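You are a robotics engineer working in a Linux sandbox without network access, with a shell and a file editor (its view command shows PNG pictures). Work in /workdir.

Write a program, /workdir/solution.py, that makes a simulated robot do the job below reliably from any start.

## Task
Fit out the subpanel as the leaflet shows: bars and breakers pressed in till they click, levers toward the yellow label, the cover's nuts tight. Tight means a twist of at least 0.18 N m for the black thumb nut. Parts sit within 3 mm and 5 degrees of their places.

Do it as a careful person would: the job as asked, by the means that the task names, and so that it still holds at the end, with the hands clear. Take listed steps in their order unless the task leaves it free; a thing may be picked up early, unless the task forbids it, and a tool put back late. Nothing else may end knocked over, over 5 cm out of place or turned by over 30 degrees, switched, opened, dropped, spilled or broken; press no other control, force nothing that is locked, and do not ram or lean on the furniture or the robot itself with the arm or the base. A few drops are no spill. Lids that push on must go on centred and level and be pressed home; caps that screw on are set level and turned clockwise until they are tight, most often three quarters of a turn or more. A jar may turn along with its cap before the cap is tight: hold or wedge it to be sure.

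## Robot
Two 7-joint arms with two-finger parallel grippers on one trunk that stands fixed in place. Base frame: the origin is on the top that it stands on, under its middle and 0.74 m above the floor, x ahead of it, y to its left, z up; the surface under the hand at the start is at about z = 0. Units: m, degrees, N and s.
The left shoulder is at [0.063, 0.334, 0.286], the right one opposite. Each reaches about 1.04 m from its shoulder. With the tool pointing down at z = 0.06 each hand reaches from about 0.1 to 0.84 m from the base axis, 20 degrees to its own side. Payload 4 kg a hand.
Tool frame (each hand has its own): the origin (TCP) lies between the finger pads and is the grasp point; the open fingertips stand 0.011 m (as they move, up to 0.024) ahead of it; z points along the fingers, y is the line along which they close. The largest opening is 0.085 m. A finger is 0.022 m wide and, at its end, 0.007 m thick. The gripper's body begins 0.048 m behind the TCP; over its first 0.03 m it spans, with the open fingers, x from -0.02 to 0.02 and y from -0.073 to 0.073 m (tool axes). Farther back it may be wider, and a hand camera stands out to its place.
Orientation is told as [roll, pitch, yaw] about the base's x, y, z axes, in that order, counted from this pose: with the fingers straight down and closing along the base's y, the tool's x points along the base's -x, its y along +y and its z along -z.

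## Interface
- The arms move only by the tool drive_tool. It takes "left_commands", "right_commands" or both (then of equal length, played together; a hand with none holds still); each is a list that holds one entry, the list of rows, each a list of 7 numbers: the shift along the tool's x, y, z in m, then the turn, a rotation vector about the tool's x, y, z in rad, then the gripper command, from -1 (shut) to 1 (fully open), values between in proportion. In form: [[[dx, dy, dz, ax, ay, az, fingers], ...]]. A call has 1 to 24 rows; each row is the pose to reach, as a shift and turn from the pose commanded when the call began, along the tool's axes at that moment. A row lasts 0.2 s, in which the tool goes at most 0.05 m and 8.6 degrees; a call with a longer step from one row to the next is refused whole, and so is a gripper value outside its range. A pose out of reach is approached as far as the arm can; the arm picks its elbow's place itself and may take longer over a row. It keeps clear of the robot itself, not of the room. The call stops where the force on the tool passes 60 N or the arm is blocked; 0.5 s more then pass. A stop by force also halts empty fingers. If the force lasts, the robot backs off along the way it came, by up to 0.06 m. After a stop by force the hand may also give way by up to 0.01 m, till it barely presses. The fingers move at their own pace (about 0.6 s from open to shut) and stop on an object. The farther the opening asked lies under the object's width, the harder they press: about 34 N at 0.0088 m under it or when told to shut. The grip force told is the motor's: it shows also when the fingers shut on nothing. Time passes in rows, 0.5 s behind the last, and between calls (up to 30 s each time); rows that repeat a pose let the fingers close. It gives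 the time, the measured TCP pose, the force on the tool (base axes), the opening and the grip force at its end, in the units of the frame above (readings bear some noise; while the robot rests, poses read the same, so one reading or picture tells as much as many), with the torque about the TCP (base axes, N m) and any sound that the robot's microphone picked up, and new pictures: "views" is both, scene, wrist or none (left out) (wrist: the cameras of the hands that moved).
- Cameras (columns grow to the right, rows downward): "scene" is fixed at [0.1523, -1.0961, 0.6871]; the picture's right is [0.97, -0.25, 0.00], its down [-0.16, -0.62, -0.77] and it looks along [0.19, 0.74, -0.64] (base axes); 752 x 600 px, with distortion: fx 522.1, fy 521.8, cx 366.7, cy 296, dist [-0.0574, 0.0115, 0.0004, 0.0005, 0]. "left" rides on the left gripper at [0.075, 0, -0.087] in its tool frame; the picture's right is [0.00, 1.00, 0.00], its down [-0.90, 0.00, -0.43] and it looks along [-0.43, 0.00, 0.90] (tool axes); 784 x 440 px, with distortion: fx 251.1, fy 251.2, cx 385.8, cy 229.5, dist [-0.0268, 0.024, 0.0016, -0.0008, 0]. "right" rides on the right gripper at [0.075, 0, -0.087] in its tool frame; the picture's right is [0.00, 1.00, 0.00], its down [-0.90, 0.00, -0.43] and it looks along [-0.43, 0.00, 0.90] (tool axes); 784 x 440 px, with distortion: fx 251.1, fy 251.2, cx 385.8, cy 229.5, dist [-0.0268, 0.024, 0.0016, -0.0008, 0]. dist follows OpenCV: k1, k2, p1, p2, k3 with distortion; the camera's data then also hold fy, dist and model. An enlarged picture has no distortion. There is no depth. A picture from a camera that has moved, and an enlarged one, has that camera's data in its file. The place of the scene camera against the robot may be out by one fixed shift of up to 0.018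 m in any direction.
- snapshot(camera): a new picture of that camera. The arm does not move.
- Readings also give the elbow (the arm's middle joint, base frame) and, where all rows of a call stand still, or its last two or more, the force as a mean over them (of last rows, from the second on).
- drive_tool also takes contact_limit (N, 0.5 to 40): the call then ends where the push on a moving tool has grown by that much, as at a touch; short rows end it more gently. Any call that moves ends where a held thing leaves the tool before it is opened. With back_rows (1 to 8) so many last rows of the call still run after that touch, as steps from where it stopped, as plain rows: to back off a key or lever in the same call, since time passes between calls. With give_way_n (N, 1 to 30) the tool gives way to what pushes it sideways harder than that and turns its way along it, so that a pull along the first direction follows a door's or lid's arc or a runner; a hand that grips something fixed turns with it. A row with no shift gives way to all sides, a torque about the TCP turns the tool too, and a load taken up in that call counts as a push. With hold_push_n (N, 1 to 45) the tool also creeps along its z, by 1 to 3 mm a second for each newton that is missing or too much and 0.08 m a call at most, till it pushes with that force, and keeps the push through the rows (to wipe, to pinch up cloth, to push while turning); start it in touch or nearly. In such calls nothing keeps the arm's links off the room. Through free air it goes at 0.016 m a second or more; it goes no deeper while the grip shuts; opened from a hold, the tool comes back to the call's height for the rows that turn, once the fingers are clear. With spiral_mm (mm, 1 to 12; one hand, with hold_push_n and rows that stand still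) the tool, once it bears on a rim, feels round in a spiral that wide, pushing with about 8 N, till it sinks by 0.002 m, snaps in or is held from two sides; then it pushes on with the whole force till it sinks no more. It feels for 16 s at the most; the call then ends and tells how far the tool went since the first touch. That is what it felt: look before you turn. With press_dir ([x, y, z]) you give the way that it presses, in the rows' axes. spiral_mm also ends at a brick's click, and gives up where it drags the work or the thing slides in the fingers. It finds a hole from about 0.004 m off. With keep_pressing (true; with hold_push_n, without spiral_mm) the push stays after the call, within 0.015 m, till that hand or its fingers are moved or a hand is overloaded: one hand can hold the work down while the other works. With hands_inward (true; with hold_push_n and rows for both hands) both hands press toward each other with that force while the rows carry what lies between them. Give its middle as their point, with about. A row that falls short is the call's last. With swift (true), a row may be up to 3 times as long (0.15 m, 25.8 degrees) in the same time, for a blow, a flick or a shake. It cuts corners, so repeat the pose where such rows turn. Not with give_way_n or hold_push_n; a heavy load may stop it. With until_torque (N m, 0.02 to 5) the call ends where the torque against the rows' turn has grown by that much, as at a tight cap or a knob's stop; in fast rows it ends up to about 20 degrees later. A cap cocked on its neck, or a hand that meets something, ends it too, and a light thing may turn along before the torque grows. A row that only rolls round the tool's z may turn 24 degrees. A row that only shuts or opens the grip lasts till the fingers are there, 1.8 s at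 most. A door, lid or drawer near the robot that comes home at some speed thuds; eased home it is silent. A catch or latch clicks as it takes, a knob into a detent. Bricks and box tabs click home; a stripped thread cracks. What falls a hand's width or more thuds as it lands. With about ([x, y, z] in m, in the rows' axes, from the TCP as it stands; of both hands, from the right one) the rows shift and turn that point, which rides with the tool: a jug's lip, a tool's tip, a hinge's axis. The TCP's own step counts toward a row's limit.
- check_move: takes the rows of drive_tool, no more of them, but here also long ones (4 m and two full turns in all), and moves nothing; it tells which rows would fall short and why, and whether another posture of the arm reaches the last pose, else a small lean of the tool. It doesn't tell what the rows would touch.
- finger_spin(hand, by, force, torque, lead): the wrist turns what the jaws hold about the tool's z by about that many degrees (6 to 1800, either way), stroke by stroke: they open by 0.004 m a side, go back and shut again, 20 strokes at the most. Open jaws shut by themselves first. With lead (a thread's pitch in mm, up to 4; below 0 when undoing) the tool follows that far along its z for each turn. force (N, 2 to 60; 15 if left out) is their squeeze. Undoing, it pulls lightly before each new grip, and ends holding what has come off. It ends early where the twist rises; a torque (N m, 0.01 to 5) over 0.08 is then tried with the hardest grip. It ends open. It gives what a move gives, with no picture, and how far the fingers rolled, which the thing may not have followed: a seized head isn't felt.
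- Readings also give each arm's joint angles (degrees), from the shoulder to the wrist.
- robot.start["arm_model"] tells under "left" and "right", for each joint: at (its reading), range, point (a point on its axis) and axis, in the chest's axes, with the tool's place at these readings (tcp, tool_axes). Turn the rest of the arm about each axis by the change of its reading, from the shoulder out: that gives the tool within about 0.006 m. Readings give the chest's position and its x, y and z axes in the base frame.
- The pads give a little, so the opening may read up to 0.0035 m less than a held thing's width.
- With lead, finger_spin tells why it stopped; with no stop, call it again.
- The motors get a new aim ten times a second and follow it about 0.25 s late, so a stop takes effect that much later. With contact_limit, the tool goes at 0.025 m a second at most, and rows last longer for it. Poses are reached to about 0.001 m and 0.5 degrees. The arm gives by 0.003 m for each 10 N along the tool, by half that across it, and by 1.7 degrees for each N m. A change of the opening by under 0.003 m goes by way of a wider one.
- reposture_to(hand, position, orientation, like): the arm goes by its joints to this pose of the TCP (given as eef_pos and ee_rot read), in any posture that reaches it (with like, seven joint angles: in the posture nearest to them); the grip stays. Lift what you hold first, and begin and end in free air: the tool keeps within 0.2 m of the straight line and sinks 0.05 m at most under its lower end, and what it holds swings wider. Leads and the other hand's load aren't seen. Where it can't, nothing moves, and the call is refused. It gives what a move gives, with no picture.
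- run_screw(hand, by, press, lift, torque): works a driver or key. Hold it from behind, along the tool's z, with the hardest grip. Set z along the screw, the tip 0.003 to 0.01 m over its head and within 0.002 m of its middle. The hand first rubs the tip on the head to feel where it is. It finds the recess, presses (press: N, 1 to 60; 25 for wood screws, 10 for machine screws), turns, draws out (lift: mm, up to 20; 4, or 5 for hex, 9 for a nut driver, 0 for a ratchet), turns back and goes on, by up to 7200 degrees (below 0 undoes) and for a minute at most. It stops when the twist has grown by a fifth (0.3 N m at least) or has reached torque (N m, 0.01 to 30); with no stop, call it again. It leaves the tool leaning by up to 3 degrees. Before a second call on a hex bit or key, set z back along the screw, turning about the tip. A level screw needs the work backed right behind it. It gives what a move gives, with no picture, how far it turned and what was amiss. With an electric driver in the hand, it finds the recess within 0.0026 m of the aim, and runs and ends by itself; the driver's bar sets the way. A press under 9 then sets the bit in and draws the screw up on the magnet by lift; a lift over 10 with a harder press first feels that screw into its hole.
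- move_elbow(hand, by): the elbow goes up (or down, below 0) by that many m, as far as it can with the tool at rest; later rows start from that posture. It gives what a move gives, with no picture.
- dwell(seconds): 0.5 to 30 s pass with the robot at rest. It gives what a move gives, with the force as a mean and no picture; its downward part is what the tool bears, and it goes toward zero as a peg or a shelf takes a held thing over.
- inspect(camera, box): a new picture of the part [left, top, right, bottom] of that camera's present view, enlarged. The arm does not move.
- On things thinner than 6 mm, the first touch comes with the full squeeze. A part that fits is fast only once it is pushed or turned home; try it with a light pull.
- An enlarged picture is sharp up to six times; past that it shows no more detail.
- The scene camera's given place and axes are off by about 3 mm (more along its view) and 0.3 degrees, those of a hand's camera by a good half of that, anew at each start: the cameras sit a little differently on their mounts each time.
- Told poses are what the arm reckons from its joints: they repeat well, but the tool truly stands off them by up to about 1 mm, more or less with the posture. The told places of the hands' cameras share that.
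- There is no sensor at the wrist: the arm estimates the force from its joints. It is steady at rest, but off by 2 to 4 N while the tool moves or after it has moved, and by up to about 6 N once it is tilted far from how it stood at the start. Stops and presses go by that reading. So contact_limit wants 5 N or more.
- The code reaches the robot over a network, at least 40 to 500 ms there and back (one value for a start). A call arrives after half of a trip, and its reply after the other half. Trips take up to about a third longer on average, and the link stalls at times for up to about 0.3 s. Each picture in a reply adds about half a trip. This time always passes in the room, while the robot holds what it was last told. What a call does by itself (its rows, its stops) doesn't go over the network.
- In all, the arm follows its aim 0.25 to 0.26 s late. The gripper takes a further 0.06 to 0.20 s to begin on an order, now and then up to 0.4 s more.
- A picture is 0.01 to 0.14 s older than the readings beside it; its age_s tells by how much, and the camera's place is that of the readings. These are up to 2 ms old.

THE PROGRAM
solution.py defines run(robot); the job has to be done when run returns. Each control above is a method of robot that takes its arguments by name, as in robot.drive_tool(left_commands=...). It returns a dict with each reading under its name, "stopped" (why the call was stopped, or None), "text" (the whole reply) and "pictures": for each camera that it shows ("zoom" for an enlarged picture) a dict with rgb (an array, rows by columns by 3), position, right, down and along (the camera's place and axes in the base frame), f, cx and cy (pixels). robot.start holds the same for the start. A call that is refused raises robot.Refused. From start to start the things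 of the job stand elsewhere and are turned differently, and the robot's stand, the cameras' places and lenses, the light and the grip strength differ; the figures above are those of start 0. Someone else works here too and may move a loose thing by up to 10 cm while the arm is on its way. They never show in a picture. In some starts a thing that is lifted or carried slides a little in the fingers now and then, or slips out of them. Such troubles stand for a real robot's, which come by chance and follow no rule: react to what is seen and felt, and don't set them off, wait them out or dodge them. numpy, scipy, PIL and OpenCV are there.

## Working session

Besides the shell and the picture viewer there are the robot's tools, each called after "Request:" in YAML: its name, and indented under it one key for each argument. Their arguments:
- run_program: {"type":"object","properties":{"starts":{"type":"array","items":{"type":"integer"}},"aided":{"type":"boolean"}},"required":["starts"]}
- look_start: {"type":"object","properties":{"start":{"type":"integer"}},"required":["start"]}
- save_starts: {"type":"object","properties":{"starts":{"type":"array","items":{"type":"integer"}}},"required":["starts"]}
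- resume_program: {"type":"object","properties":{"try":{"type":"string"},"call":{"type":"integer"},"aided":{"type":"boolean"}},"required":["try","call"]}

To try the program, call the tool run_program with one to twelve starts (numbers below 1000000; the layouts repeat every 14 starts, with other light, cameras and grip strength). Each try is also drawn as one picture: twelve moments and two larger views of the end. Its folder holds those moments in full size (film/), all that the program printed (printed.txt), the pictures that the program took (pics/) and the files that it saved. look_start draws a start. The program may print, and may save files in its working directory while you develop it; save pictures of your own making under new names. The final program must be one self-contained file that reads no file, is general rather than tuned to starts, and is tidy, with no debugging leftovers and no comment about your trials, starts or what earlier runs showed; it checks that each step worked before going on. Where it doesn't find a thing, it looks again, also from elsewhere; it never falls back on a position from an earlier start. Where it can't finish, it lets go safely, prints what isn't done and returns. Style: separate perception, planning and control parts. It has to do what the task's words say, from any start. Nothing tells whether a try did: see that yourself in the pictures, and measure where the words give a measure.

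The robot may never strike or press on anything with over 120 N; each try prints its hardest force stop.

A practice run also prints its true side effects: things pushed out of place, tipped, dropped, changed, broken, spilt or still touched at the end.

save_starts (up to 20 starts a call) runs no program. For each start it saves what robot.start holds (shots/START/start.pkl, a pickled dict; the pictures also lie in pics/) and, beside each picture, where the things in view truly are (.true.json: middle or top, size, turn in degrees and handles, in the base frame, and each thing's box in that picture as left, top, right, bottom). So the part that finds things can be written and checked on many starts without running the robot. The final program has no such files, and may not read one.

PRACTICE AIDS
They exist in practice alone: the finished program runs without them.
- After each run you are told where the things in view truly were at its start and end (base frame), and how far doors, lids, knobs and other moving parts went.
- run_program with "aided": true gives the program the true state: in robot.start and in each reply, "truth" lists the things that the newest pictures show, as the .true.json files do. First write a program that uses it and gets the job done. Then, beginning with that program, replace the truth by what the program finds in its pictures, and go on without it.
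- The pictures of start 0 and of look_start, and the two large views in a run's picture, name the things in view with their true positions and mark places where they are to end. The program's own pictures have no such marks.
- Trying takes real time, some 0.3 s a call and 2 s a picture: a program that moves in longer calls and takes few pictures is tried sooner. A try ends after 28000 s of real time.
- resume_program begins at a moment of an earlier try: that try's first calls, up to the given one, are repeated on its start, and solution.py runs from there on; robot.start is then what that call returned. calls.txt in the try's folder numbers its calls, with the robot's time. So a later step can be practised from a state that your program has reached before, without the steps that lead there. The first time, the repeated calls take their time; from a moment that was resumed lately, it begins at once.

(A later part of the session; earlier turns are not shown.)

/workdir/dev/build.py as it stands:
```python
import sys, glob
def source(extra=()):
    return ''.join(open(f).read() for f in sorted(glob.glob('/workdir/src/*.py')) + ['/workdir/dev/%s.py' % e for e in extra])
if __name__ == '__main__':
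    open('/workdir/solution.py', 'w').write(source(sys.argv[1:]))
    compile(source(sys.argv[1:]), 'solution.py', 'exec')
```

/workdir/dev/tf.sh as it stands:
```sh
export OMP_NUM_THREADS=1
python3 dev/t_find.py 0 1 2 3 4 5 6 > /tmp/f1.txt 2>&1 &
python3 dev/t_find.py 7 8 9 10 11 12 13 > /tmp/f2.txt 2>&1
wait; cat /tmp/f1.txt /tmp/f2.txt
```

```bash
cd /workdir; python3 dev/build.py rec; (cd dev; OMP_NUM_THREADS=1 python3 -W ignore mock.py 0.0 2 7 | grep -v "'seat'" | tail -30) & (cd dev; OMP_NUM_THREADS=1 python3 -W ignore mock.py 0.1 4 9 | grep -v "'seat'" | tail -30); wait
```

```text
layout 2
   140 green breaker ('left', 'relay [401.0 4.5 0.0 | 0.00 0.00 180.00]', 'hold 8 cost 32') 3.6s
   499 grommet ('left', 'relay [113.0 85.5 0.0 | 0.00 0.00 180.00]', 'hold 3 cost 59') 1.9s
   812 thumb nut ('right', 'relay [300.1 -9.4 5.4 | 0.00 51.00 -150.00]', 'hold 16 cost 61') 18.3s
   862 thumb nut ('left', 'relay [293.0 -13.5 0.0 | 0.00 0.00 -120.00]', 'hold 0 cost 35') 12.5s
The subpanel is fitted out.
== layout 2 done 14 sim 1068 calls 571 pics 96 real 133 []
layout 7
   143 green breaker ('left', 'relay [392.0 319.5 0.0 | 0.00 0.00 -90.00]', 'hold 6 cost 34') 2.0s
   533 grommet ('left', 'relay [311.0 310.5 0.0 | 0.00 0.00 150.00]', 'hold 8 cost 61') 3.5s
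   678 thumb nut ('right', 'relay [392.0 319.5 0.0 | 0.00 0.00 -30.00]', 'hold 4 cost 52') 11.8s
   873 thumb nut ('left', 'relay [149.0 -67.5 0.0 | 0.00 0.00 -30.00]', 'hold 3 cost 32') 12.9s
thumb nut: it lies otherwise than it seemed
   881 thumb nut ('left', 'relay [149.0 -67.5 0.0 | 0.00 0.00 180.00]', 'hold 4 cost 33') 12.6s
The subpanel is fitted out.
== layout 7 done 14 sim 1080 calls 568 pics 97 real 137 []
   !! t=590 moved red breaker to [295.6 147.8 4.0 | 0.00 0.00 1.42]
   !! t=660 slid [2.8 0.0 -0.2 | 0.00 -0.13 0.00]
   773 blue breaker ('left', 'relay [248.0 -67.5 0.0 | 0.00 0.00 -120.00]', 'hold 4 cost 23') 2.7s
   851 yellow breaker ('left', 'relay [122.0 -67.5 0.0 | 0.00 0.00 90.00]', 'hold 2 cost 26') 3.5s
   988 grommet ('right', 'relay [122.0 -67.5 0.0 | 0.00 0.00 120.00]', 'hold 2 cost 59') 2.5s
The subpanel is fitted out.
== layout 4 done 14 sim 1590 calls 776 pics 135 real 171 ['slid [0.1 -0.0 2.4 | 0.00 -3.48 0.00]', 'dropped green breaker from 0.145', 'slid [2.7 0.0 2.2 | 0.00 -1.41 0.00]', 'dropped green breaker from 0.164', 'moved green breaker to [309.3 -1.9 -0.1 | -0.04 -0.04 -157.07]', 'moved red breaker to [295.6 147.8 4.0 | 0.00 0.00 1.42]', 'slid [2.8 0.0 -0.2 | 0.00 -0.13 0.00]']
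layout 9
   !! t=72 moved green bar to [358.2 482.8 4.0 | 0.00 0.00 156.60]
   !! t=93 slid [2.8 -0.0 -0.4 | 0.00 -3.34 0.00]
   !! t=104 part on housing (limit 8)
   !! t=105 part on housing (limit 16)
   !! t=106 part on housing (limit 24)
green bar: it does not go into its seat
green bar: it does not go into its seat
green bar: it does not go into its seat
green bar: it does not go into its seat
   !! t=598 dropped green bar from 0.127
      lies at [401.7 387.3 0.0 | 0.00 0.00 -179.23]
green bar: it slipped out of the fingers
   !! t=625 slid [2.6 0.0 -1.6 | 0.00 -3.63 0.00]
   !! t=665 slid [-2.0 0.0 -1.1 | 0.00 2.59 0.00]
   679 green breaker ('left', 'relay [347.0 433.5 0.0 | 0.00 0.00 -30.00]', 'hold 6 cost 41') 2.0s
   !! t=882 moved yellow breaker to [441.3 424.1 4.0 | 0.00 0.00 -171.47]
   !! t=909 slid [1.0 -0.0 0.9 | 0.00 -1.80 0.00]
  1100 grommet ('left', 'relay [221.0 118.5 0.0 | 0.00 0.00 90.00]', 'hold 4 cost 36') 2.7s
   !! t=1125 slid [-0.8 -0.0 -2.2 | 0.00 8.31 0.00]
  1398 thumb nut ('right', 'relay [221.0 127.5 0.0 | 0.00 0.00 90.00]', 'hold 4 cost 36') 15.6s
The subpanel is fitted out.
== layout 9 done 14 sim 1596 calls 923 pics 121 real 151 ['moved green bar to [358.2 482.8 4.0 | 0.00 0.00 156.60]', 'slid [2.8 -0.0 -0.4 | 0.00 -3.34 0.00]', 'part on housing (limit 8)', 'part on housing (limit 16)', 'part on housing (limit 24)', 'dropped green bar from 0.127', 'slid [2.6 0.0 -1.6 | 0.00 -3.63 0.00]', 'slid [-2.0 0.0 -1.1 | 0.00 2.59 0.00]', 'moved yellow breaker to [441.3 424.1 4.0 | 0.00 0.00 -171.47]', 'slid [1.0 -0.0 0.9 | 0.00 -1.80 0.00]', 'slid [-0.8 -0.0 -2.2 | 0.00 8.31 0.00]']
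```

```bash
cd /workdir/dev; cat mock.py; cat rec.py
```

```text
import sys; sys.path.insert(0, '/workdir/dev')
from lib import *
LEAF = {0:(0.672,-0.202,-86),1:(0.681,0.111,-90),2:(0.674,0.192,-86),3:(0.59,0.168,-89),4:(0.639,-0.199,-92),5:(0.628,0.198,-88),6:(0.689,0.152,-91),7:(0.659,0.124,-82),8:(0.682,0.103,-92),9:(0.681,0.172,-92),10:(0.666,-0.181,-92),11:(0.673,0.124,-86),12:(0.675,0.117,-90),13:(0.649,0.04,-88)}
SPAN = {0:(-0.87,0.38),10:(-0.87,0.38),4:(-0.81,0.44),3:(-0.41,0.84),5:(-0.41,0.84),13:(-0.56,0.68)}
class Refused(Exception): pass
class Mock:
    Refused = Refused
    def __init__(self, i, seed=0, trouble=0.0):
        self.rng = np.random.default_rng(seed); self.trouble = trouble
        self.start = start(i); self.t = 0; self.n = 0; self.pics = 0; self.heard = None; self.issues = []
        self.housing, self.parts = true_things(i)
        if i == 5: self.parts.append(Thing(GROMMET.shape, standing(0.093, 0.249, 0, 30), GROMMET))
        if i == 10 and sum(p.kind is NUT for p in self.parts) < 2: self.parts.append(Thing(NUT.shape, standing(0.155, 0.088, 0, 0), NUT))
        x, y, yaw = LEAF[i]; p = leaflet_pose(0, 0, yaw); m = carry(p, LEAFLET.middle)
        self.leaflet = Thing(LEAFLET, leaflet_pose(x - m[0], y - m[1], yaw)); self.span = SPAN.get(i, (-0.46, 0.78))
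        self.label = Thing(Shape([box('yellow', 100, (-97.4, -97.1), (33, 61))]), self.housing.pose)
        cover = [p for p in self.parts if p.kind is COVER][0]
        self.tray = Thing(Shape([box('board', 330, 250, (-4, -0.2))]), cover.pose.copy())
        self.chain = {s: Chain(self.start, s) for s in ('left', 'right')}
        self.q = {s: np.radians(self.start[s + '_joint angles']) for s in self.chain}
        self.tool = {s: self.chain[s].forward(self.q[s])[0] for s in self.chain}
        self.w = {s: FULL_OPENING for s in self.chain}; self.held = {s: None for s in self.chain}
        self.err = {s: self.rng.normal(size=6) * spreads(1.8, 1.8, 2.5, .2, .2, .2) for s in self.chain}
        self.seated = []; self.done = {}
    def note(self, s):
        if s not in self.issues: self.issues.append(s); print('   !! t=%.0f' % self.t, s)
    def reply(self, stopped=None, **extra):
        r = dict(stopped=stopped, time_s=self.t, text='', **extra); self.n += 1
        if self.heard: r['heard'] = self.heard; self.heard = None
        for s, T in self.tool.items():
            r.update({s + '_eef_pos': T[:3, 3].round(4).tolist(), s + '_ee_rot': Rotation.from_matrix(T[:3, :3] @ TOOL_DOWN).as_euler('xyz', degrees=True).round(1).tolist(),
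                      s + '_gripper_width': self.w[s], s + '_joint angles': np.degrees(self.q[s]).tolist(), s + '_force': [0, 0, 0], s + '_ft_torque': [0, 0, 0], s + '_finger_force': 0})
        return r
    def things(self): return [self.housing, self.leaflet, self.tray, Thing(MAST_FOOT, np.eye(4)), *self.parts]
    def seat_of(self, part):
        for k, o in STEPS:
            d = inverse(self.housing.pose @ frame(np.array(o) * MM)) @ part.pose
            if k is part.kind and np.linalg.norm(d[:2, 3]) < 1.2 * MM and tilt_of(d) < 3 and min(yaw_gap(yaw_of(d), t) for t in k.turns) < (16 if k is NUT else 1.5): return d
    def touch(self, s):
        pts = hand_points(self.tool[s], self.w[s]); h = self.held[s]
        def hit(pts, skip, depth):
            if pts[:, 2].min() < -depth: return 'table'
            for t in self.things():
                if t in skip or np.linalg.norm(t.middle - self.tool[s][:3, 3]) > t.shape.radius + 0.25: continue
                loc = carry(inverse(t.pose), pts); loc = loc[(np.abs(loc - t.shape.middle) < t.shape.size / 2).all(1)]
                if len(loc) and t.shape.gap(loc).min() < -depth: return t.kind.name if t.kind else 'housing' if t is self.housing else 'leaflet/tray'
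        r = hit(pts, [h[0]] if h else [], 0.8 * MM)
        if r: return 'hand on ' + r
        if h:
            d = self.seat_of(h[0])
            if d is not None:
                if d[2, 3] < h[0].kind.thread + 1 * MM and h[0].kind.clicks and h[0] not in self.seated: self.heard = 'snap'; self.seated.append(h[0])
                return 'seat' if d[2, 3] < h[0].kind.thread else None
            r = hit(carry(h[0].pose, h[0].shape.points), [h[0]], 0.3 * MM)
            return r and 'part on ' + r
    def put(self, s, T):
        self.tool[s] = T
        if self.held[s]: self.held[s][0].pose = T @ self.held[s][1]
    def drop(self, s):
        part = self.held[s][0]; self.held[s] = None
        if self.seat_of(part) is not None and self.seat_of(part)[2, 3] < 8 * MM: self.done[part] = self.t; return
        low = part.level
        if low > 0.008 or min(abs(tilt_of(part.pose) - tilt_of(r)) for r in part.kind.rests) > 8:
            self.note('dropped %s from %.3f' % (part.kind.name, low))
            for k in range(500):
                part.pose = standing(*(part.middle[:2] * (k == 0) + (k > 0) * self.tool[s][:2, 3] + self.rng.normal(size=2) * (0.02 + k * 0.0005)), 0, self.rng.uniform(0, 360)) @ (part.kind.rests[self.rng.integers(len(part.kind.rests))] if part.kind.lead_in != 5 * MM else part.kind.rests[self.rng.choice([0, 3, 3])])
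                pts = carry(part.pose, part.shape.points)
                if 0.18 < part.middle[0] < 0.5 and all(t is part or t.shape.gap(carry(inverse(t.pose), pts)).min() > 0.01 for t in self.things()): break
            print('      lies at', fmt(part.pose))
    def fingers(self, s, w):
        if self.held[s]:
            if w > self.w[s] + 1 * MM: self.drop(s)
            else: return
        if w < self.w[s]:
            T = self.tool[s]
            for p in self.parts:
                g = np.stack(np.meshgrid(np.arange(-11, 11.1, 2), np.arange(-43, 43, 0.25), np.arange(-12, 0.1, 2), indexing='ij'), -1).reshape(-1, 3) * MM
                if np.linalg.norm(p.middle - T[:3, 3]) > 0.1: continue
                g = g[np.abs(g[:, 1]) < self.w[s] / 2] + [0, 0, fingertip(min(self.w[s], 0.05)) - 0.7 * MM]
                y = g[p.shape.gap(carry(inverse(p.pose) @ T, g)) < 0, 1]
                if len(y) and y.max() - y.min() > w:
                    hold = shift(y=-(y.max() + y.min()) / 2) @ inverse(T) @ p.pose
                    self.held[s] = (p, inverse(T) @ p.pose if p in self.done else hold); self.w[s] = y.max() - y.min(); self.put(s, T); return
        self.w[s] = w
    def drive_tool(self, views, left_commands=None, right_commands=None, contact_limit=None, until_torque=None):
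        s = 'left' if left_commands else 'right'; rows = (left_commands or right_commands)[0]; assert 1 <= len(rows) <= 24
        T0 = self.tool[s]; self.t += 0.8
        for r in rows:
            self.fingers(s, (r[6] + 1) / 2 * FULL_OPENING)
            T = T0 @ frame(r[:3], rotation(r[3:6])); A = self.tool[s]; D = inverse(A) @ T
            roll = distance(A, T) < 1e-5 and tilt_of(D) < 0.01
            if distance(A, T) > 0.05 or angle_between(A, T) > (24 if roll else 8.6): raise Refused('step too long %s' % fmt(D))
            self.t += max(0.2, distance(A, T) / 0.025 if contact_limit else 0)
            if self.held[s] and self.held[s][0] in self.done and self.held[s][0].kind is NUT:
                nut = self.held[s][0]; d = self.seat_of(nut); deg = -yaw_of(T @ inverse(A))
                off = np.linalg.norm((T @ self.held[s][1] - nut.pose)[:2, 3])
                if d is None or off > 0.0015: self.note('stroke off centre %.1f' % (off / MM))
                if d is not None and d[2, 3] < 0 and deg > 1: self.w[s] = 0.026 + 0.001 * self.rng.random(); deg = 0
                nut.pose = shift(z=-deg / 360 * MM) @ nut.pose @ turn('z', -deg); self.tool[s] = T; self.held[s] = nut, inverse(T) @ nut.pose
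            else:
              for u in np.linspace(0, 1, 2 + int(distance(A, T) / (0.0005 if contact_limit and distance(A, T) < 0.002 else 0.003)))[1:]:
                B = self.tool[s]; self.put(s, blend(A, T, u)); c = self.touch(s) if self.tool[s][2, 3] <= B[2, 3] + 1e-5 and distance(A, T) > 1e-5 else None
                if c:
                    if c not in ('seat', 'part on table') or not contact_limit: self.note('%s (limit %s)' % (c, contact_limit))
                    self.put(s, B); return self.reply('force')
            q = self.chain[s].solve(T, self.q[s], 0.02)
            if q is None: self.note('no ik in drive')
            else: self.q[s] = q
        return self.reply()
    def finger_spin(self, hand, by, force, torque, lead):
        self.t += 6; self.w[hand] = 0.04
        nut = min(self.parts, key=lambda p: np.linalg.norm(p.middle - self.tool[hand][:3, 3])); d = self.seat_of(nut)
        return self.reply('the twist rose to the torque asked for' if d is not None and d[2, 3] < 0 else None)
    def reposture_to(self, hand, position, orientation, like):
        a, b = self.q[hand], np.radians(like); self.t += travel([a, b]); slip = self.held[hand] and self.rng.random() < self.trouble and self.held[hand][0].kind is not COVER
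        if self.held[hand] and self.rng.random() < self.trouble:
            p, h = self.held[hand]; tw = self.rng.normal(size=6) * spreads(2, 0, 2, 0, 3, 0); self.held[hand] = p, frame(tw[:3], rotation(tw[3:])) @ h; self.note('slid %s' % fmt(frame(tw[:3], rotation(tw[3:]))))
        for u in np.linspace(0, 1, 8):
            self.q[hand] = a + u * (b - a); self.put(hand, self.chain[hand].forward(self.q[hand])[0])
            c = self.touch(hand)
            if c: self.note('reposture: ' + c)
            if slip and u > 0.1: self.drop(hand); self.w[hand] = 0; return self.reply('it left the tool')
        if not self.held[hand] and self.tool[hand][2, 3] < 0.2 and self.rng.random() < self.trouble:
            p = min(self.parts, key=lambda p: np.linalg.norm(p.middle - self.tool[hand][:3, 3]))
            old = p.pose
            for k in range(30 if p not in self.done and p.kind is not COVER else 0):
                p.pose = shift(*self.rng.uniform(-0.07, 0.07, 2)) @ old @ turn('z', self.rng.uniform(-40, 40) * (tilt_of(old) < 5)); pts = carry(p.pose, p.shape.points)
                if p.middle[0] > 0.14 and all(t is p or t.shape.gap(carry(inverse(t.pose), pts)).min() > 0.012 for t in self.things()): self.note('moved %s to %s' % (p.kind.name, fmt(p.pose))); break
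                p.pose = old
        return self.reply()
    def inspect(self, camera, box):
        self.pics += 1; self.t += 0.15
        z = 784 / (box[2] - box[0]); f = 251.1 * z; c = (np.array([385.8, 229.5]) - box[:2]) * z
        told = self.tool[camera] @ CAMERA_ON_TOOL; cam = nudged(told, self.err[camera], told)
        u, v = np.meshgrid(np.arange(784), np.arange(440)); rays = unit(np.stack([(u - c[0]) / f, (v - c[1]) / f, 1 + 0 * u], -1).reshape(-1, 3)) @ cam[:3, :3].T
        bodies = [(t.shape, t.pose) for t in self.things() + [self.label]] + [(gripper_shape(round(self.w[camera] / MM), camera=False), self.tool[camera])]
        eye = cam[:3, 3]
        def mat(r): return np.concatenate([cast(bodies, eye, r[k:k + 20000])[1] for k in range(0, len(r), 20000)])
        R = rays.reshape(440, 784, 3); m = mat(R[1::3, 1::3].reshape(-1, 3)).reshape(147, 261).astype(np.uint8)
        edge = cv2.morphologyEx(m, cv2.MORPH_GRADIENT, np.ones((3, 3), np.uint8)) > 0
        up = lambda a: np.pad(a.repeat(3, 0).repeat(3, 1), ((0, 0), (0, 1)), 'edge')[:440]
        m, edge = up(m), up(edge); m[edge] = mat(R[edge])
        im = PALETTE[m.ravel()]; g = eye + rays * (eye[2] / np.maximum(-rays[:, 2], 1e-3))[:, None]
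        im[(m.ravel() == TABLE) & ((g[:, 1] < self.span[0]) | (g[:, 1] > self.span[1]) | (g[:, 0] > 0.75))] = (90, 70, 55)
        im = cv2.GaussianBlur(im.reshape(440, 784, 3), (0, 0), 0.8) + self.rng.normal(size=(440, 784, 1)) * 2
        self.last = np.clip(im, 0, 255).astype(np.uint8)
        return self.reply(pictures={'zoom': dict(rgb=self.last, position=told[:3, 3], right=told[:3, 0], down=told[:3, 1], along=told[:3, 2], f=f, cx=c[0], cy=c[1])})
if __name__ == '__main__':
    import os
    if os.environ.get('REC'):
        import lib; d = '/workdir/runs/mock' + os.environ['REC']; os.makedirs(d, exist_ok=True); os.chdir(d); exec(open('/workdir/dev/rec.py').read(), lib.__dict__)
    if os.environ.get('N'):
        _s0 = Fitter.do_step
        def _s(self):
            if len(STEPS) - len(self.steps) >= int(os.environ['N']): raise Trouble('enough')
            _s0(self)
        Fitter.do_step = _s
    _tr = Planner.transfer
    def tr(self, kind, seat):
        t0 = time.time(); t = _tr(self, kind, seat)
        print('  %4.0f' % m.t, kind.name, t and (t.arm.side, 'seat' if t.place is None else 'relay ' + fmt(t.place), 'hold %.0f cost %.0f' % (t.hold.cost, t.cost)), '%.1fs' % (time.time() - t0), flush=True)
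        return t
    Planner.transfer = tr
    for a in sys.argv[2:]:
        t0 = time.time(); print('layout', a, flush=True); m = Mock(int(a) % 14, int(a), float(sys.argv[1])); run(m)
        print('== layout', a, 'done', len(m.done), 'sim %.0f calls %d pics %d real %.0f' % (m.t, m.n, m.pics, time.time() - t0), m.issues, flush=True)


import pickle, time
_n = [0]
_calls = [0]
_link = [None]
def fmt(P):
    return '[%.1f %.1f %.1f | %s]' % (*(P[:3, 3] * 1000), ' '.join('%.1f' % v for v in Rotation.from_matrix(P[:3, :3]).as_euler('xyz', degrees=True)))
def log(*a):
    print('%4.0f c%d' % (_link[0].readings['time_s'] if _link[0] else 0, _calls[0]), *a, flush=True)
_pic0 = Arm.picture
def _picture(self, corner, size):
    p = _pic0(self, corner, size)
    _n[0] += 1
    p.number = _n[0]
    with open('p%03d.pkl' % _n[0], 'wb') as f:
        pickle.dump(dict(jpg=cv2.imencode('.webp', p.rgb[..., ::-1], [cv2.IMWRITE_WEBP_QUALITY, 96])[1], position=p.told[:3, 3], right=p.told[:3, 0], down=p.told[:3, 1], along=p.told[:3, 2], f=p.focal[0], cx=p.centre[0], cy=p.centre[1], fix=p.fix.copy(), tool=p.tool, width=self.width, side=self.side, time=self.link.readings['time_s'], state=_state()), f)
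    return p
Arm.picture = _picture
_fitter = [None]
KINDS = dict(RED=RED, YELLOW=YELLOW, BLUE=BLUE, DOUBLE=DOUBLE, GROUND_BAR=GROUND_BAR, NEUTRAL_BAR=NEUTRAL_BAR, GROMMET=GROMMET, NUT=NUT, COVER=COVER)
def _kn(k): return [n for n, v in KINDS.items() if v is k][0]
def _state():
    f = _fitter[0]; t = f.table
    return dict(housing=t.housing and t.housing.pose.copy(), leaflet=t.leaflet.pose.copy(), parts=[(_kn(p.kind), p.pose.copy()) for p in t.parts], done=len(STEPS) - len(f.steps),
                held=f.held and (_kn(f.held.kind), f.held.pose.copy()), hold=f.hold and tuple(f.hold), span=t.span, label=f.label_known, placed=f.placed,
                fix=[(a.camera_fix.copy(), a.calibrated) for a in f.arms], arm=f.arm.side)
_init0 = Fitter.__init__
def _init(self, robot):
    _init0(self, robot); _fitter[0] = self; _link[0] = self.link
Fitter.__init__ = _init
_call0 = Link.call
def _call(self, control, **a):
    try:
        r = _call0(self, control, **a)
    except Trouble as t:
        log('    REFUSED', t, a.get('like', ''), self.readings.get(a.get('hand', '') + '_joint angles')); raise
    _calls[0] += 1
    if r.get('stopped') or r.get('heard'):
        s = a.get('hand') or ('left' if 'left_commands' in a else 'right')
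        log('    ', control, a.get('contact_limit', ''), 'stopped:', str(r.get('stopped'))[:70], '| heard:', r.get('heard'), '| F', r.get(s + '_force'), 'z %.1f' % (r[s + '_eef_pos'][2] / MM), 'w %.1f' % (r[s + '_gripper_width'] / MM), r.get('fingers rolled', ''))
    return r
Link.call = _call
def _wrap(owner, name, say):
    f0 = globals()[name] if owner is None else getattr(owner, name)
    def f(*a, **k):
        t0 = time.process_time()
        r = f0(*a, **k)
        s = say(r, *a, **k)
        if s: log(s, '(%.1fs)' % (time.process_time() - t0) if time.process_time() - t0 > 1 else '')
        return r
    if owner is None: globals()[name] = f
    else: setattr(owner, name, f)
_wrap(None, 'find_housing', lambda r, *a: 'housing %s %.2f' % (fmt(r.pose), r.score))
_wrap(None, 'find_leaflet', lambda r, *a: 'leaflet %s %.2f' % (fmt(r.pose), r.score))
_wrap(None, 'find_parts', lambda r, pics, *a: 'find p%d ' % pics[-1].number + ''.join('\n        %s %s %.2f' % (t.kind.name, fmt(t.pose), t.score) for t in r))
_wrap(None, 'calibrate', lambda r, pics, *a: 'calib p%d %s %.2f fix %s %s' % (pics[-1].number, fmt(r.pose), r.score, (pics[0].fix[:3] / MM).round(1), np.degrees(pics[0].fix[3:]).round(2)))
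_wrap(None, 'label_evidence', lambda r, *a: 'label %.2f' % r)
_wrap(None, 'refit_housing', lambda r, p, h, *a: '   housing p%d %s %.2f' % (p.number, fmt(inverse(h.pose) @ r.pose), r.score))
_wrap(None, 'refit_resting', lambda r, ps, part, *a: '   resting p%d %s d %s %.2f' % (ps[-1].number, fmt(r.pose), fmt(inverse(part.pose) @ r.pose), r.score))
_wrap(None, 'refit_held', lambda r, p, shape, taken, hold, *a: '   held p%d %s %.2f' % (p.number, fmt(r.pose @ inverse(taken)), r.score))
_wrap(Planner, 'transfer', lambda t, self, kind, seat: '== %s %s' % (kind.name, t and (t.arm.side, fmt(t.part.pose), 'seat' if t.place is None else 'relay ' + fmt(t.place), 'hold %.0f cost %.0f' % (t.hold.cost, t.cost))))
_wrap(Fitter, 'press', lambda r, self, seat: '   press %s at %s' % (r, fmt(inverse(self.table.housing.pose @ seat) @ self.arm.pose @ self.hold.pose)))
_wrap(Fitter, 'pick', lambda r, self, part, hold: '   picked w %.1f (%.1f) off %s' % (self.arm.width / MM, hold.width / MM, fmt(self.hold.pose @ inverse(hold.pose))))
_wrap(Fitter, 'seen_in_seat', lambda r, self, *a: '   in seat p%d %s' % (_n[0], fmt(r)))
_wrap(Fitter, 'look_at_seat', lambda r, self, *a: '   seat look p%d %.2f' % (_n[0], r.score))
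_wrap(Planner, 'strokes', lambda s, self, *a: 'strokes %s' % (s and (s.arm.side, s.hold.lean, s.first, s.arc, round(s.cost)),))
_wrap(Arm, 'stroke', lambda r, self, poses, sq, n: '   stroke %s %d %s F%s T%s w%.1f g%.0f' % (r, n, fmt(self.pose), self.reading('force'), self.reading('ft_torque'), self.width / MM, self.reading('finger_force')))
_adv0 = Fitter.advance
def _advance(self, *a):
    with open('state%04d.pkl' % _calls[0], 'wb') as f: pickle.dump(dict(_state(), room=self.table.room, n=_n[0], start={k: v for k, v in self.link.robot.start.items() if k != 'pictures'}), f)
    return _adv0(self, *a)
Fitter.advance = _advance
```

```bash
cd /workdir; bash dev/tf.sh 2>&1 | tail -40
```

```text
0 housing 0.99 err 1.8 yaw 179.9 label 0.00 | leaflet 0.56 [ 0.672 -0.202  0.132] -86 7.5s
    [-0.87  0.38] grt0.96 grt0.87 cor1.00 grr0.89 rer0.84 yer0.89 blr0.92 rer0.82 blr0.89 yer0.90 whr0.87 grr0.89 tht0.92 tht0.94 18.4s
1 housing 0.97 err 0.9 yaw -179.9 label 1.00 | leaflet 0.82 [0.681 0.111 0.132] -90 7.3s
    [-0.46  0.78] grt0.94 grt0.90 cor0.99 grr0.88 rer0.84 yer0.94 blr0.91 rer0.90 blr0.85 yer0.94 whr0.82 grr0.84 tht0.92 tht0.95 23.4s
2 housing 0.98 err 4.2 yaw -179.9 label 1.00 | leaflet 0.55 [0.674 0.192 0.132] -86 7.7s
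    [-0.47  0.78] grt0.95 grt0.96 cor0.99 grr0.95 rer0.90 yer0.88 blr0.90 rer0.87 blr0.94 yer0.92 whr0.69 grr0.89 tht0.94 tht0.84 22.2s
3 housing 0.99 err 2.2 yaw -179.7 label 0.00 | leaflet 0.57 [0.594 0.168 0.132] -90 6.6s
    [-0.41  0.84] grt0.96 grt0.96 cor0.99 grr0.93 rer0.94 yer0.92 blr0.95 rer0.85 blr0.93 yer0.89 whr0.78 grr0.86 tht0.95 tht0.92 25.3s
4 housing 0.94 err 1.4 yaw -179.9 label 0.30 | leaflet 0.73 [ 0.644 -0.202  0.132] -92 6.5s
    [-0.81  0.43] grt0.97 grt0.97 cor1.00 grr0.85 rer0.92 yer0.89 blr0.94 rer0.92 blr0.96 yer0.95 whr0.94 grr0.94 tht0.95 tht0.88 13.9s
5 housing 0.98 err 2.1 yaw -179.5 label 0.00 | leaflet 0.67 [0.635 0.198 0.132] -88 6.5s
    [-0.41  0.84] grt0.94 cor0.99 grr0.95 rer0.91 yer0.95 blr0.94 rer0.91 blr0.96 yer0.89 whr0.69 grr0.78 tht0.95 tht0.91 EXTRA grommet [0.092 0.25  0.016] 0.93 28.4s
6 housing 0.98 err 1.1 yaw -179.7 label 0.00 | leaflet 0.77 [0.69  0.151 0.132] -92 6.9s
    [-0.46  0.78] grt0.95 grt0.93 cor1.00 grr0.93 rer0.92 yer0.85 blr0.89 rer0.92 blr0.94 yer0.79 whr0.79 grr0.83 tht0.89 tht0.91 24.9s
7 housing 0.96 err 1.3 yaw 179.8 label 1.00 | leaflet 0.72 [0.663 0.121 0.132] -84 8.4s
    [-0.47  0.78] grt0.96 grt0.95 cor0.99 grr0.89 rer0.80 yer0.92 blr0.93 rer0.86 blr0.95 yer0.95 whr0.84 grr0.86 tht0.88 (BAD dy 0 tilt 0/51 d 3.4) tht0.91 22.2s
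8 housing 0.93 err 2.3 yaw 0.2 label 1.00 | leaflet 0.78 [0.682 0.103 0.132] -92 7.4s
    [-0.46  0.78] grt0.94 grt0.95 cor1.00 grr0.94 rer0.85 yer0.87 blr0.96 rer0.87 blr0.92 yer0.95 whr0.80 grr0.55 tht0.94 tht0.93 19.8s
9 housing 0.97 err 2.2 yaw -179.6 label 0.00 | leaflet 0.69 [0.681 0.172 0.132] -92 7.4s
    [-0.47  0.78] grt0.94 grt0.96 cor1.00 grr0.87 rer0.90 yer0.94 blr0.92 rer0.89 blr0.85 yer0.81 whr0.93 grr0.73 tht0.91 tht0.90 26.8s
10 housing 0.97 err 1.3 yaw 0.2 label 0.00 | leaflet 0.71 [ 0.672 -0.182  0.132] -92 6.3s
    [-0.87  0.38] grt0.94 grt0.93 cor0.98 grr0.96 rer0.94 yer0.84 blr0.95 rer0.93 blr0.91 yer0.88 whr0.95 grr0.70 tht0.94 tht0.90 25.7s
11 housing 0.96 err 3.9 yaw 179.9 label 1.00 | leaflet 0.70 [0.671 0.118 0.132] -88 6.6s
    [-0.47  0.78] grt0.92 grt0.88 cor0.99 grr0.86 rer0.83 yer0.93 blr0.97 rer0.84 blr0.92 yer0.84 whr0.97 grr0.82 tht0.91 tht0.90 15.5s
12 housing 0.98 err 1.9 yaw 180.0 label 0.00 | leaflet 0.78 [0.675 0.117 0.132] -90 6.5s
    [-0.46  0.78] grt0.92 grt0.90 cor1.00 grr0.96 rer0.93 yer0.90 blr0.95 rer0.84 blr0.96 yer0.92 whr0.69 grr0.88 tht0.94 tht0.93 19.9s
13 housing 0.98 err 1.8 yaw -179.8 label 0.00 | leaflet 0.54 [0.653 0.04  0.132] -88 6.8s
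    [-0.58  0.66] grt0.97 grt0.97 cor0.98 grr0.94 rer0.93 yer0.81 blr0.90 rer0.81 blr0.86 yer0.81 whr0.99 grr0.83 tht0.94 tht0.86 20.9s
```

```bash
cd /workdir/dev; (REC=c N=1 OMP_NUM_THREADS=1 timeout 500 python3 -W ignore mock.py 0.1 9 > /tmp/mock9.txt 2>&1; grep -v "stopped:" /tmp/mock9.txt | head -120)
```

```text
layout 9
  42 c21 housing [392.0 167.5 -3.8 | 0.0 0.0 93.0] 1.00 (6.7s)
  42 c21 leaflet [578.1 173.0 0.0 | 54.0 0.0 -92.0] 0.79 
  42 c21 find p6 
        cover [349.6 -255.5 2.9 | -0.0 0.2 12.4] 0.99
        green breaker [132.1 478.1 -2.2 | 0.0 0.0 54.8] 0.99
        green bar [370.3 459.5 0.8 | 0.0 -0.0 149.8] 0.98
        blue breaker [177.2 195.0 -1.2 | -0.0 0.0 15.8] 0.99
        blue breaker [323.9 559.1 1.4 | 0.0 0.0 160.8] 0.98
        red breaker [474.4 565.8 1.4 | -0.0 -0.0 -90.3] 0.98
        red breaker [109.9 582.2 0.5 | -0.0 0.0 -43.5] 0.98
        yellow breaker [462.0 434.3 0.8 | 0.0 -0.0 -152.2] 0.98
        yellow breaker [361.0 699.4 -0.2 | 0.0 -0.0 -55.2] 0.97
        grommet [501.7 656.4 1.5 | -0.0 -0.0 67.0] 0.98
        grommet [235.7 435.1 1.7 | 0.0 -0.0 153.9] 0.96
        thumb nut [442.7 656.6 1.4 | -0.0 -0.0 -5.4] 0.95
        thumb nut [141.0 327.3 1.3 | 0.0 0.0 14.6] 0.95
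        white bar [487.0 -77.2 -1.0 | 0.0 0.0 3.4] 0.99 (15.8s)
  42 c21 == green bar ('left', '[370.3 459.5 0.8 | 0.0 -0.0 149.8]', 'seat', 'hold 0 cost 42') 
    42 green bar ('left', 'seat', 'hold 0 cost 42') 0.7s
  68 c33 calib p9 [392.0 170.0 -0.5 | 0.0 0.0 92.8] 1.00 fix [-0.6  0.1 -3.7] [0.11 0.12 0.11] (1.5s)
  68 c33 label -1.00 
  68 c33 == green bar ('left', '[370.3 459.5 0.8 | 0.0 -0.0 149.8]', 'seat', 'hold 0 cost 28') 
    68 green bar ('left', 'seat', 'hold 0 cost 28') 0.1s
   !! t=72 moved green bar to [358.2 482.8 4.0 | 0.00 0.00 156.60]
  73 c36    resting p10 [335.7 492.3 2.9 | 0.0 -0.0 156.4] d [46.4 -10.9 2.0 | -0.0 -0.0 6.6] 0.82 (3.0s)
  81 c39    resting p11 [336.2 491.8 4.3 | -0.0 0.0 156.4] d [-0.7 0.2 1.4 | -0.0 0.0 -0.0] 0.73 
  89 c43    picked w 8.2 (8.4) off [0.0 0.0 0.0 | 0.0 0.0 0.0] (3.7s)
   !! t=93 slid [2.8 -0.0 -0.4 | 0.00 -3.34 0.00]
  94 c46    held p12 [1.8 0.4 1.5 | -0.1 -3.2 0.1] 0.76 
  94 c46    housing p12 [0.2 -0.5 -0.1 | 0.0 -0.0 -0.0] 0.97 
 101 c49    held p13 [1.9 0.4 1.4 | -0.0 -3.4 -0.0] 0.75 
 101 c49    housing p13 [0.1 -0.0 0.0 | 0.0 0.0 -0.0] 0.97 
   !! t=104 part on housing (limit 8)
   !! t=105 part on housing (limit 16)
   !! t=106 part on housing (limit 24)
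 106 c53    press False at [-0.0 -0.0 0.6 | -0.0 0.0 -0.0] 
 107 c55    held p14 [2.0 0.4 1.2 | -0.0 -3.4 0.0] 0.75 
 107 c55    housing p14 [-0.0 0.0 -0.0 | 0.0 0.0 0.0] 0.97 
 112 c59    press False at [0.1 0.0 0.8 | 0.1 -0.0 0.0] 
 119 c64    press False at [0.9 0.0 0.9 | -0.0 0.1 0.0] 
 125 c69    press False at [-0.9 -0.0 0.8 | 0.1 -0.0 0.0] 
 132 c74    press False at [0.0 0.9 0.8 | -0.0 -0.0 -0.1] 
 138 c79    press False at [0.0 -0.9 0.8 | -0.0 0.1 0.0] 
 145 c84    press False at [-0.0 0.1 0.8 | 0.1 -0.0 0.3] 
 151 c89    press False at [-0.0 -0.0 0.8 | -0.0 0.1 -0.3] 
 158 c94    press False at [1.8 -0.0 0.9 | 0.1 -0.0 -0.1] 
 164 c99    press False at [-1.8 0.1 0.8 | -0.0 0.1 0.0] 
 171 c104    press False at [0.1 1.8 0.9 | -0.0 -0.0 0.0] 
 177 c109    press False at [-0.0 -1.8 0.8 | 0.1 -0.0 0.0] 
green bar: it does not go into its seat
 185 c114    held p15 [1.7 0.4 0.3 | -0.0 0.0 0.0] 0.69 
 198 c120 == green bar ('left', '[356.0 433.5 0.0 | 0.0 0.0 90.0]', 'seat', 'hold 0 cost 26') 
   198 green bar ('left', 'seat', 'hold 0 cost 26') 0.1s
 201 c123    resting p16 [356.0 434.2 1.1 | 0.0 -0.0 90.1] d [0.7 0.0 1.1 | 0.0 -0.0 0.1] 0.62 
 207 c126    resting p17 [355.9 433.6 4.0 | -0.0 -0.0 90.1] d [-0.7 0.0 2.9 | -0.0 -0.0 0.0] 0.65 
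 216 c130    picked w 8.2 (8.4) off [-0.1 0.0 0.0 | 0.0 0.0 0.0] 
 220 c133    held p18 [0.3 0.6 1.4 | -0.1 -4.0 0.2] 0.77 
 220 c133    housing p18 [-0.2 -0.0 0.0 | -0.0 0.0 0.0] 0.98 
 227 c136    held p19 [0.4 0.6 1.2 | -0.1 -4.0 0.1] 0.73 
 227 c136    housing p19 [0.1 0.0 0.0 | 0.0 0.0 -0.0] 0.97 
 232 c140    press False at [0.0 -0.1 0.8 | -0.0 -0.0 0.0] 
 233 c142    held p20 [0.5 0.6 1.1 | -0.0 -4.1 0.1] 0.74 
 233 c142    housing p20 [0.0 -0.0 0.0 | 0.0 0.0 0.0] 0.97 
 239 c146    press False at [-0.0 0.1 1.0 | 0.1 -0.0 -0.0] 
 245 c151    press False at [0.9 -0.0 1.0 | -0.0 0.1 0.0] 
 251 c156    press False at [-0.9 -0.0 1.0 | -0.0 -0.0 0.0] 
 258 c161    press False at [-0.0 1.0 1.0 | 0.1 0.1 -0.0] 
 264 c166    press False at [0.0 -1.0 1.0 | -0.0 -0.0 0.0] 
 271 c171    press False at [0.0 0.0 1.0 | -0.0 0.1 0.3] 
 277 c176    press False at [-0.0 0.1 1.0 | 0.1 -0.0 -0.3] 
 283 c181    press False at [1.8 -0.1 1.0 | -0.0 0.1 0.0] 
 290 c186    press False at [-1.8 0.0 1.0 | -0.0 -0.0 0.0] 
 296 c191    press False at [-0.0 1.8 1.0 | 0.1 0.1 -0.0] 
 303 c196    press False at [-0.0 -1.8 1.0 | -0.0 -0.0 0.0] 
green bar: it does not go into its seat
 312 c201    held p21 [0.4 0.5 0.1 | -0.1 -0.2 0.1] 0.68 
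 325 c207 == green bar ('left', '[374.0 433.5 0.0 | 0.0 0.0 60.0]', 'seat', 'hold 0 cost 27') 
   325 green bar ('left', 'seat', 'hold 0 cost 27') 0.1s
 328 c210    resting p22 [374.4 434.4 1.3 | -0.0 -0.0 60.1] d [1.0 0.1 1.3 | -0.0 -0.0 0.1] 0.63 
 334 c213    resting p23 [374.1 433.8 4.1 | -0.0 -0.0 60.1] d [-0.7 0.0 2.8 | -0.0 -0.0 0.0] 0.65 
 343 c217    picked w 8.2 (8.4) off [0.0 0.0 -0.0 | 0.0 0.0 0.0] 
 349 c220    held p24 [0.2 0.5 1.5 | -0.1 -3.8 0.2] 0.77 
 349 c220    housing p24 [0.1 0.0 -0.0 | -0.0 -0.0 -0.0] 0.98 
 355 c223    held p25 [0.3 0.6 1.4 | -0.0 -3.9 0.1] 0.73 
 355 c223    housing p25 [0.0 0.0 -0.0 | 0.0 -0.0 -0.0] 0.97 
 361 c227    press False at [0.1 0.0 0.8 | -0.0 -0.0 0.0] 
 362 c229    held p26 [0.4 0.6 1.2 | -0.0 -3.9 0.1] 0.73 
 362 c229    housing p26 [-0.1 0.0 -0.0 | 0.0 -0.0 -0.0] 0.97 
 367 c233    press False at [-0.1 0.0 1.0 | 0.0 0.0 -0.1] 
 373 c238    press False at [0.9 -0.0 1.3 | 0.0 0.0 0.0] 
 380 c243    press False at [-1.0 -0.0 1.2 | -0.1 0.0 0.0] 
 386 c248    press False at [-0.0 0.9 1.0 | 0.0 0.0 -0.1] 
 393 c253    press False at [-0.0 -0.9 1.0 | -0.1 0.0 0.0] 
 399 c258    press False at [0.0 0.0 1.0 | 0.0 0.0 0.3] 
 405 c263    press False at [-0.1 0.0 0.9 | 0.0 0.0 -0.4] 
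 412 c268    press False at [1.8 -0.0 0.9 | -0.1 0.0 -0.1] 
 418 c273    press False at [-1.8 -0.0 0.9 | 0.0 0.0 0.0] 
 425 c278    press False at [-0.1 1.8 0.9 | 0.0 0.0 -0.1] 
 431 c283    press False at [0.1 -1.8 0.9 | -0.1 -0.1 0.0] 
green bar: it does not go into its seat
 439 c288    held p27 [0.3 0.5 0.1 | -0.1 -0.2 0.1] 0.69 
 452 c294 == green bar ('left', '[383.0 433.5 0.0 | 0.0 0.0 90.0]', 'seat', 'hold 0 cost 25') 
   452 green bar ('left', 'seat', 'hold 0 cost 25') 0.1s
 454 c297    resting p28 [382.9 434.3 1.2 | -0.0 -0.0 90.1] d [0.8 0.1 1.2 | -0.0 -0.0 0.1] 0.62 
 461 c300    resting p29 [382.9 433.8 3.7 | -0.0 -0.0 90.1] d [-0.6 0.0 2.5 | -0.0 -0.0 -0.0] 0.65 
 470 c304    picked w 8.2 (8.4) off [-0.1 0.0 0.0 | 0.0 0.0 0.0] 
 474 c307    held p30 [0.3 0.6 1.5 | -0.1 -4.0 0.1] 0.77 
 474 c307    housing p30 [-0.2 -0.0 0.0 | -0.0 0.0 0.0] 0.97 
 481 c310    held p31 [0.4 0.6 1.4 | -0.0 -4.0 0.1] 0.72 
 481 c310    housing p31 [0.2 0.0 0.0 | -0.0 0.0 -0.0] 0.97 
 486 c314    press False at [-0.0 -0.0 1.3 | -0.0 0.0 -0.0] 
 487 c316    held p32 [0.4 0.7 1.3 | -0.0 -4.0 0.1] 0.73 
 487 c316    housing p32 [-0.0 0.0 -0.0 | 0.0 -0.0 0.0] 0.97 
 492 c320    press False at [0.1 0.0 1.2 | 0.0 -0.1 0.1] 
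 499 c325    press False at [0.8 0.1 1.2 | 0.0 0.0 -0.0] 
 505 c330    press False at [-1.0 -0.0 1.2 | 0.0 0.0 -0.0] 
 512 c335    press False at [0.0 0.9 1.2 | -0.1 -0.1 -0.0] 
 518 c340    press False at [-0.0 -0.9 1.2 | 0.0 0.0 0.1] 
 524 c345    press False at [0.1 0.0 1.2 | 0.0 -0.1 0.3] 
```

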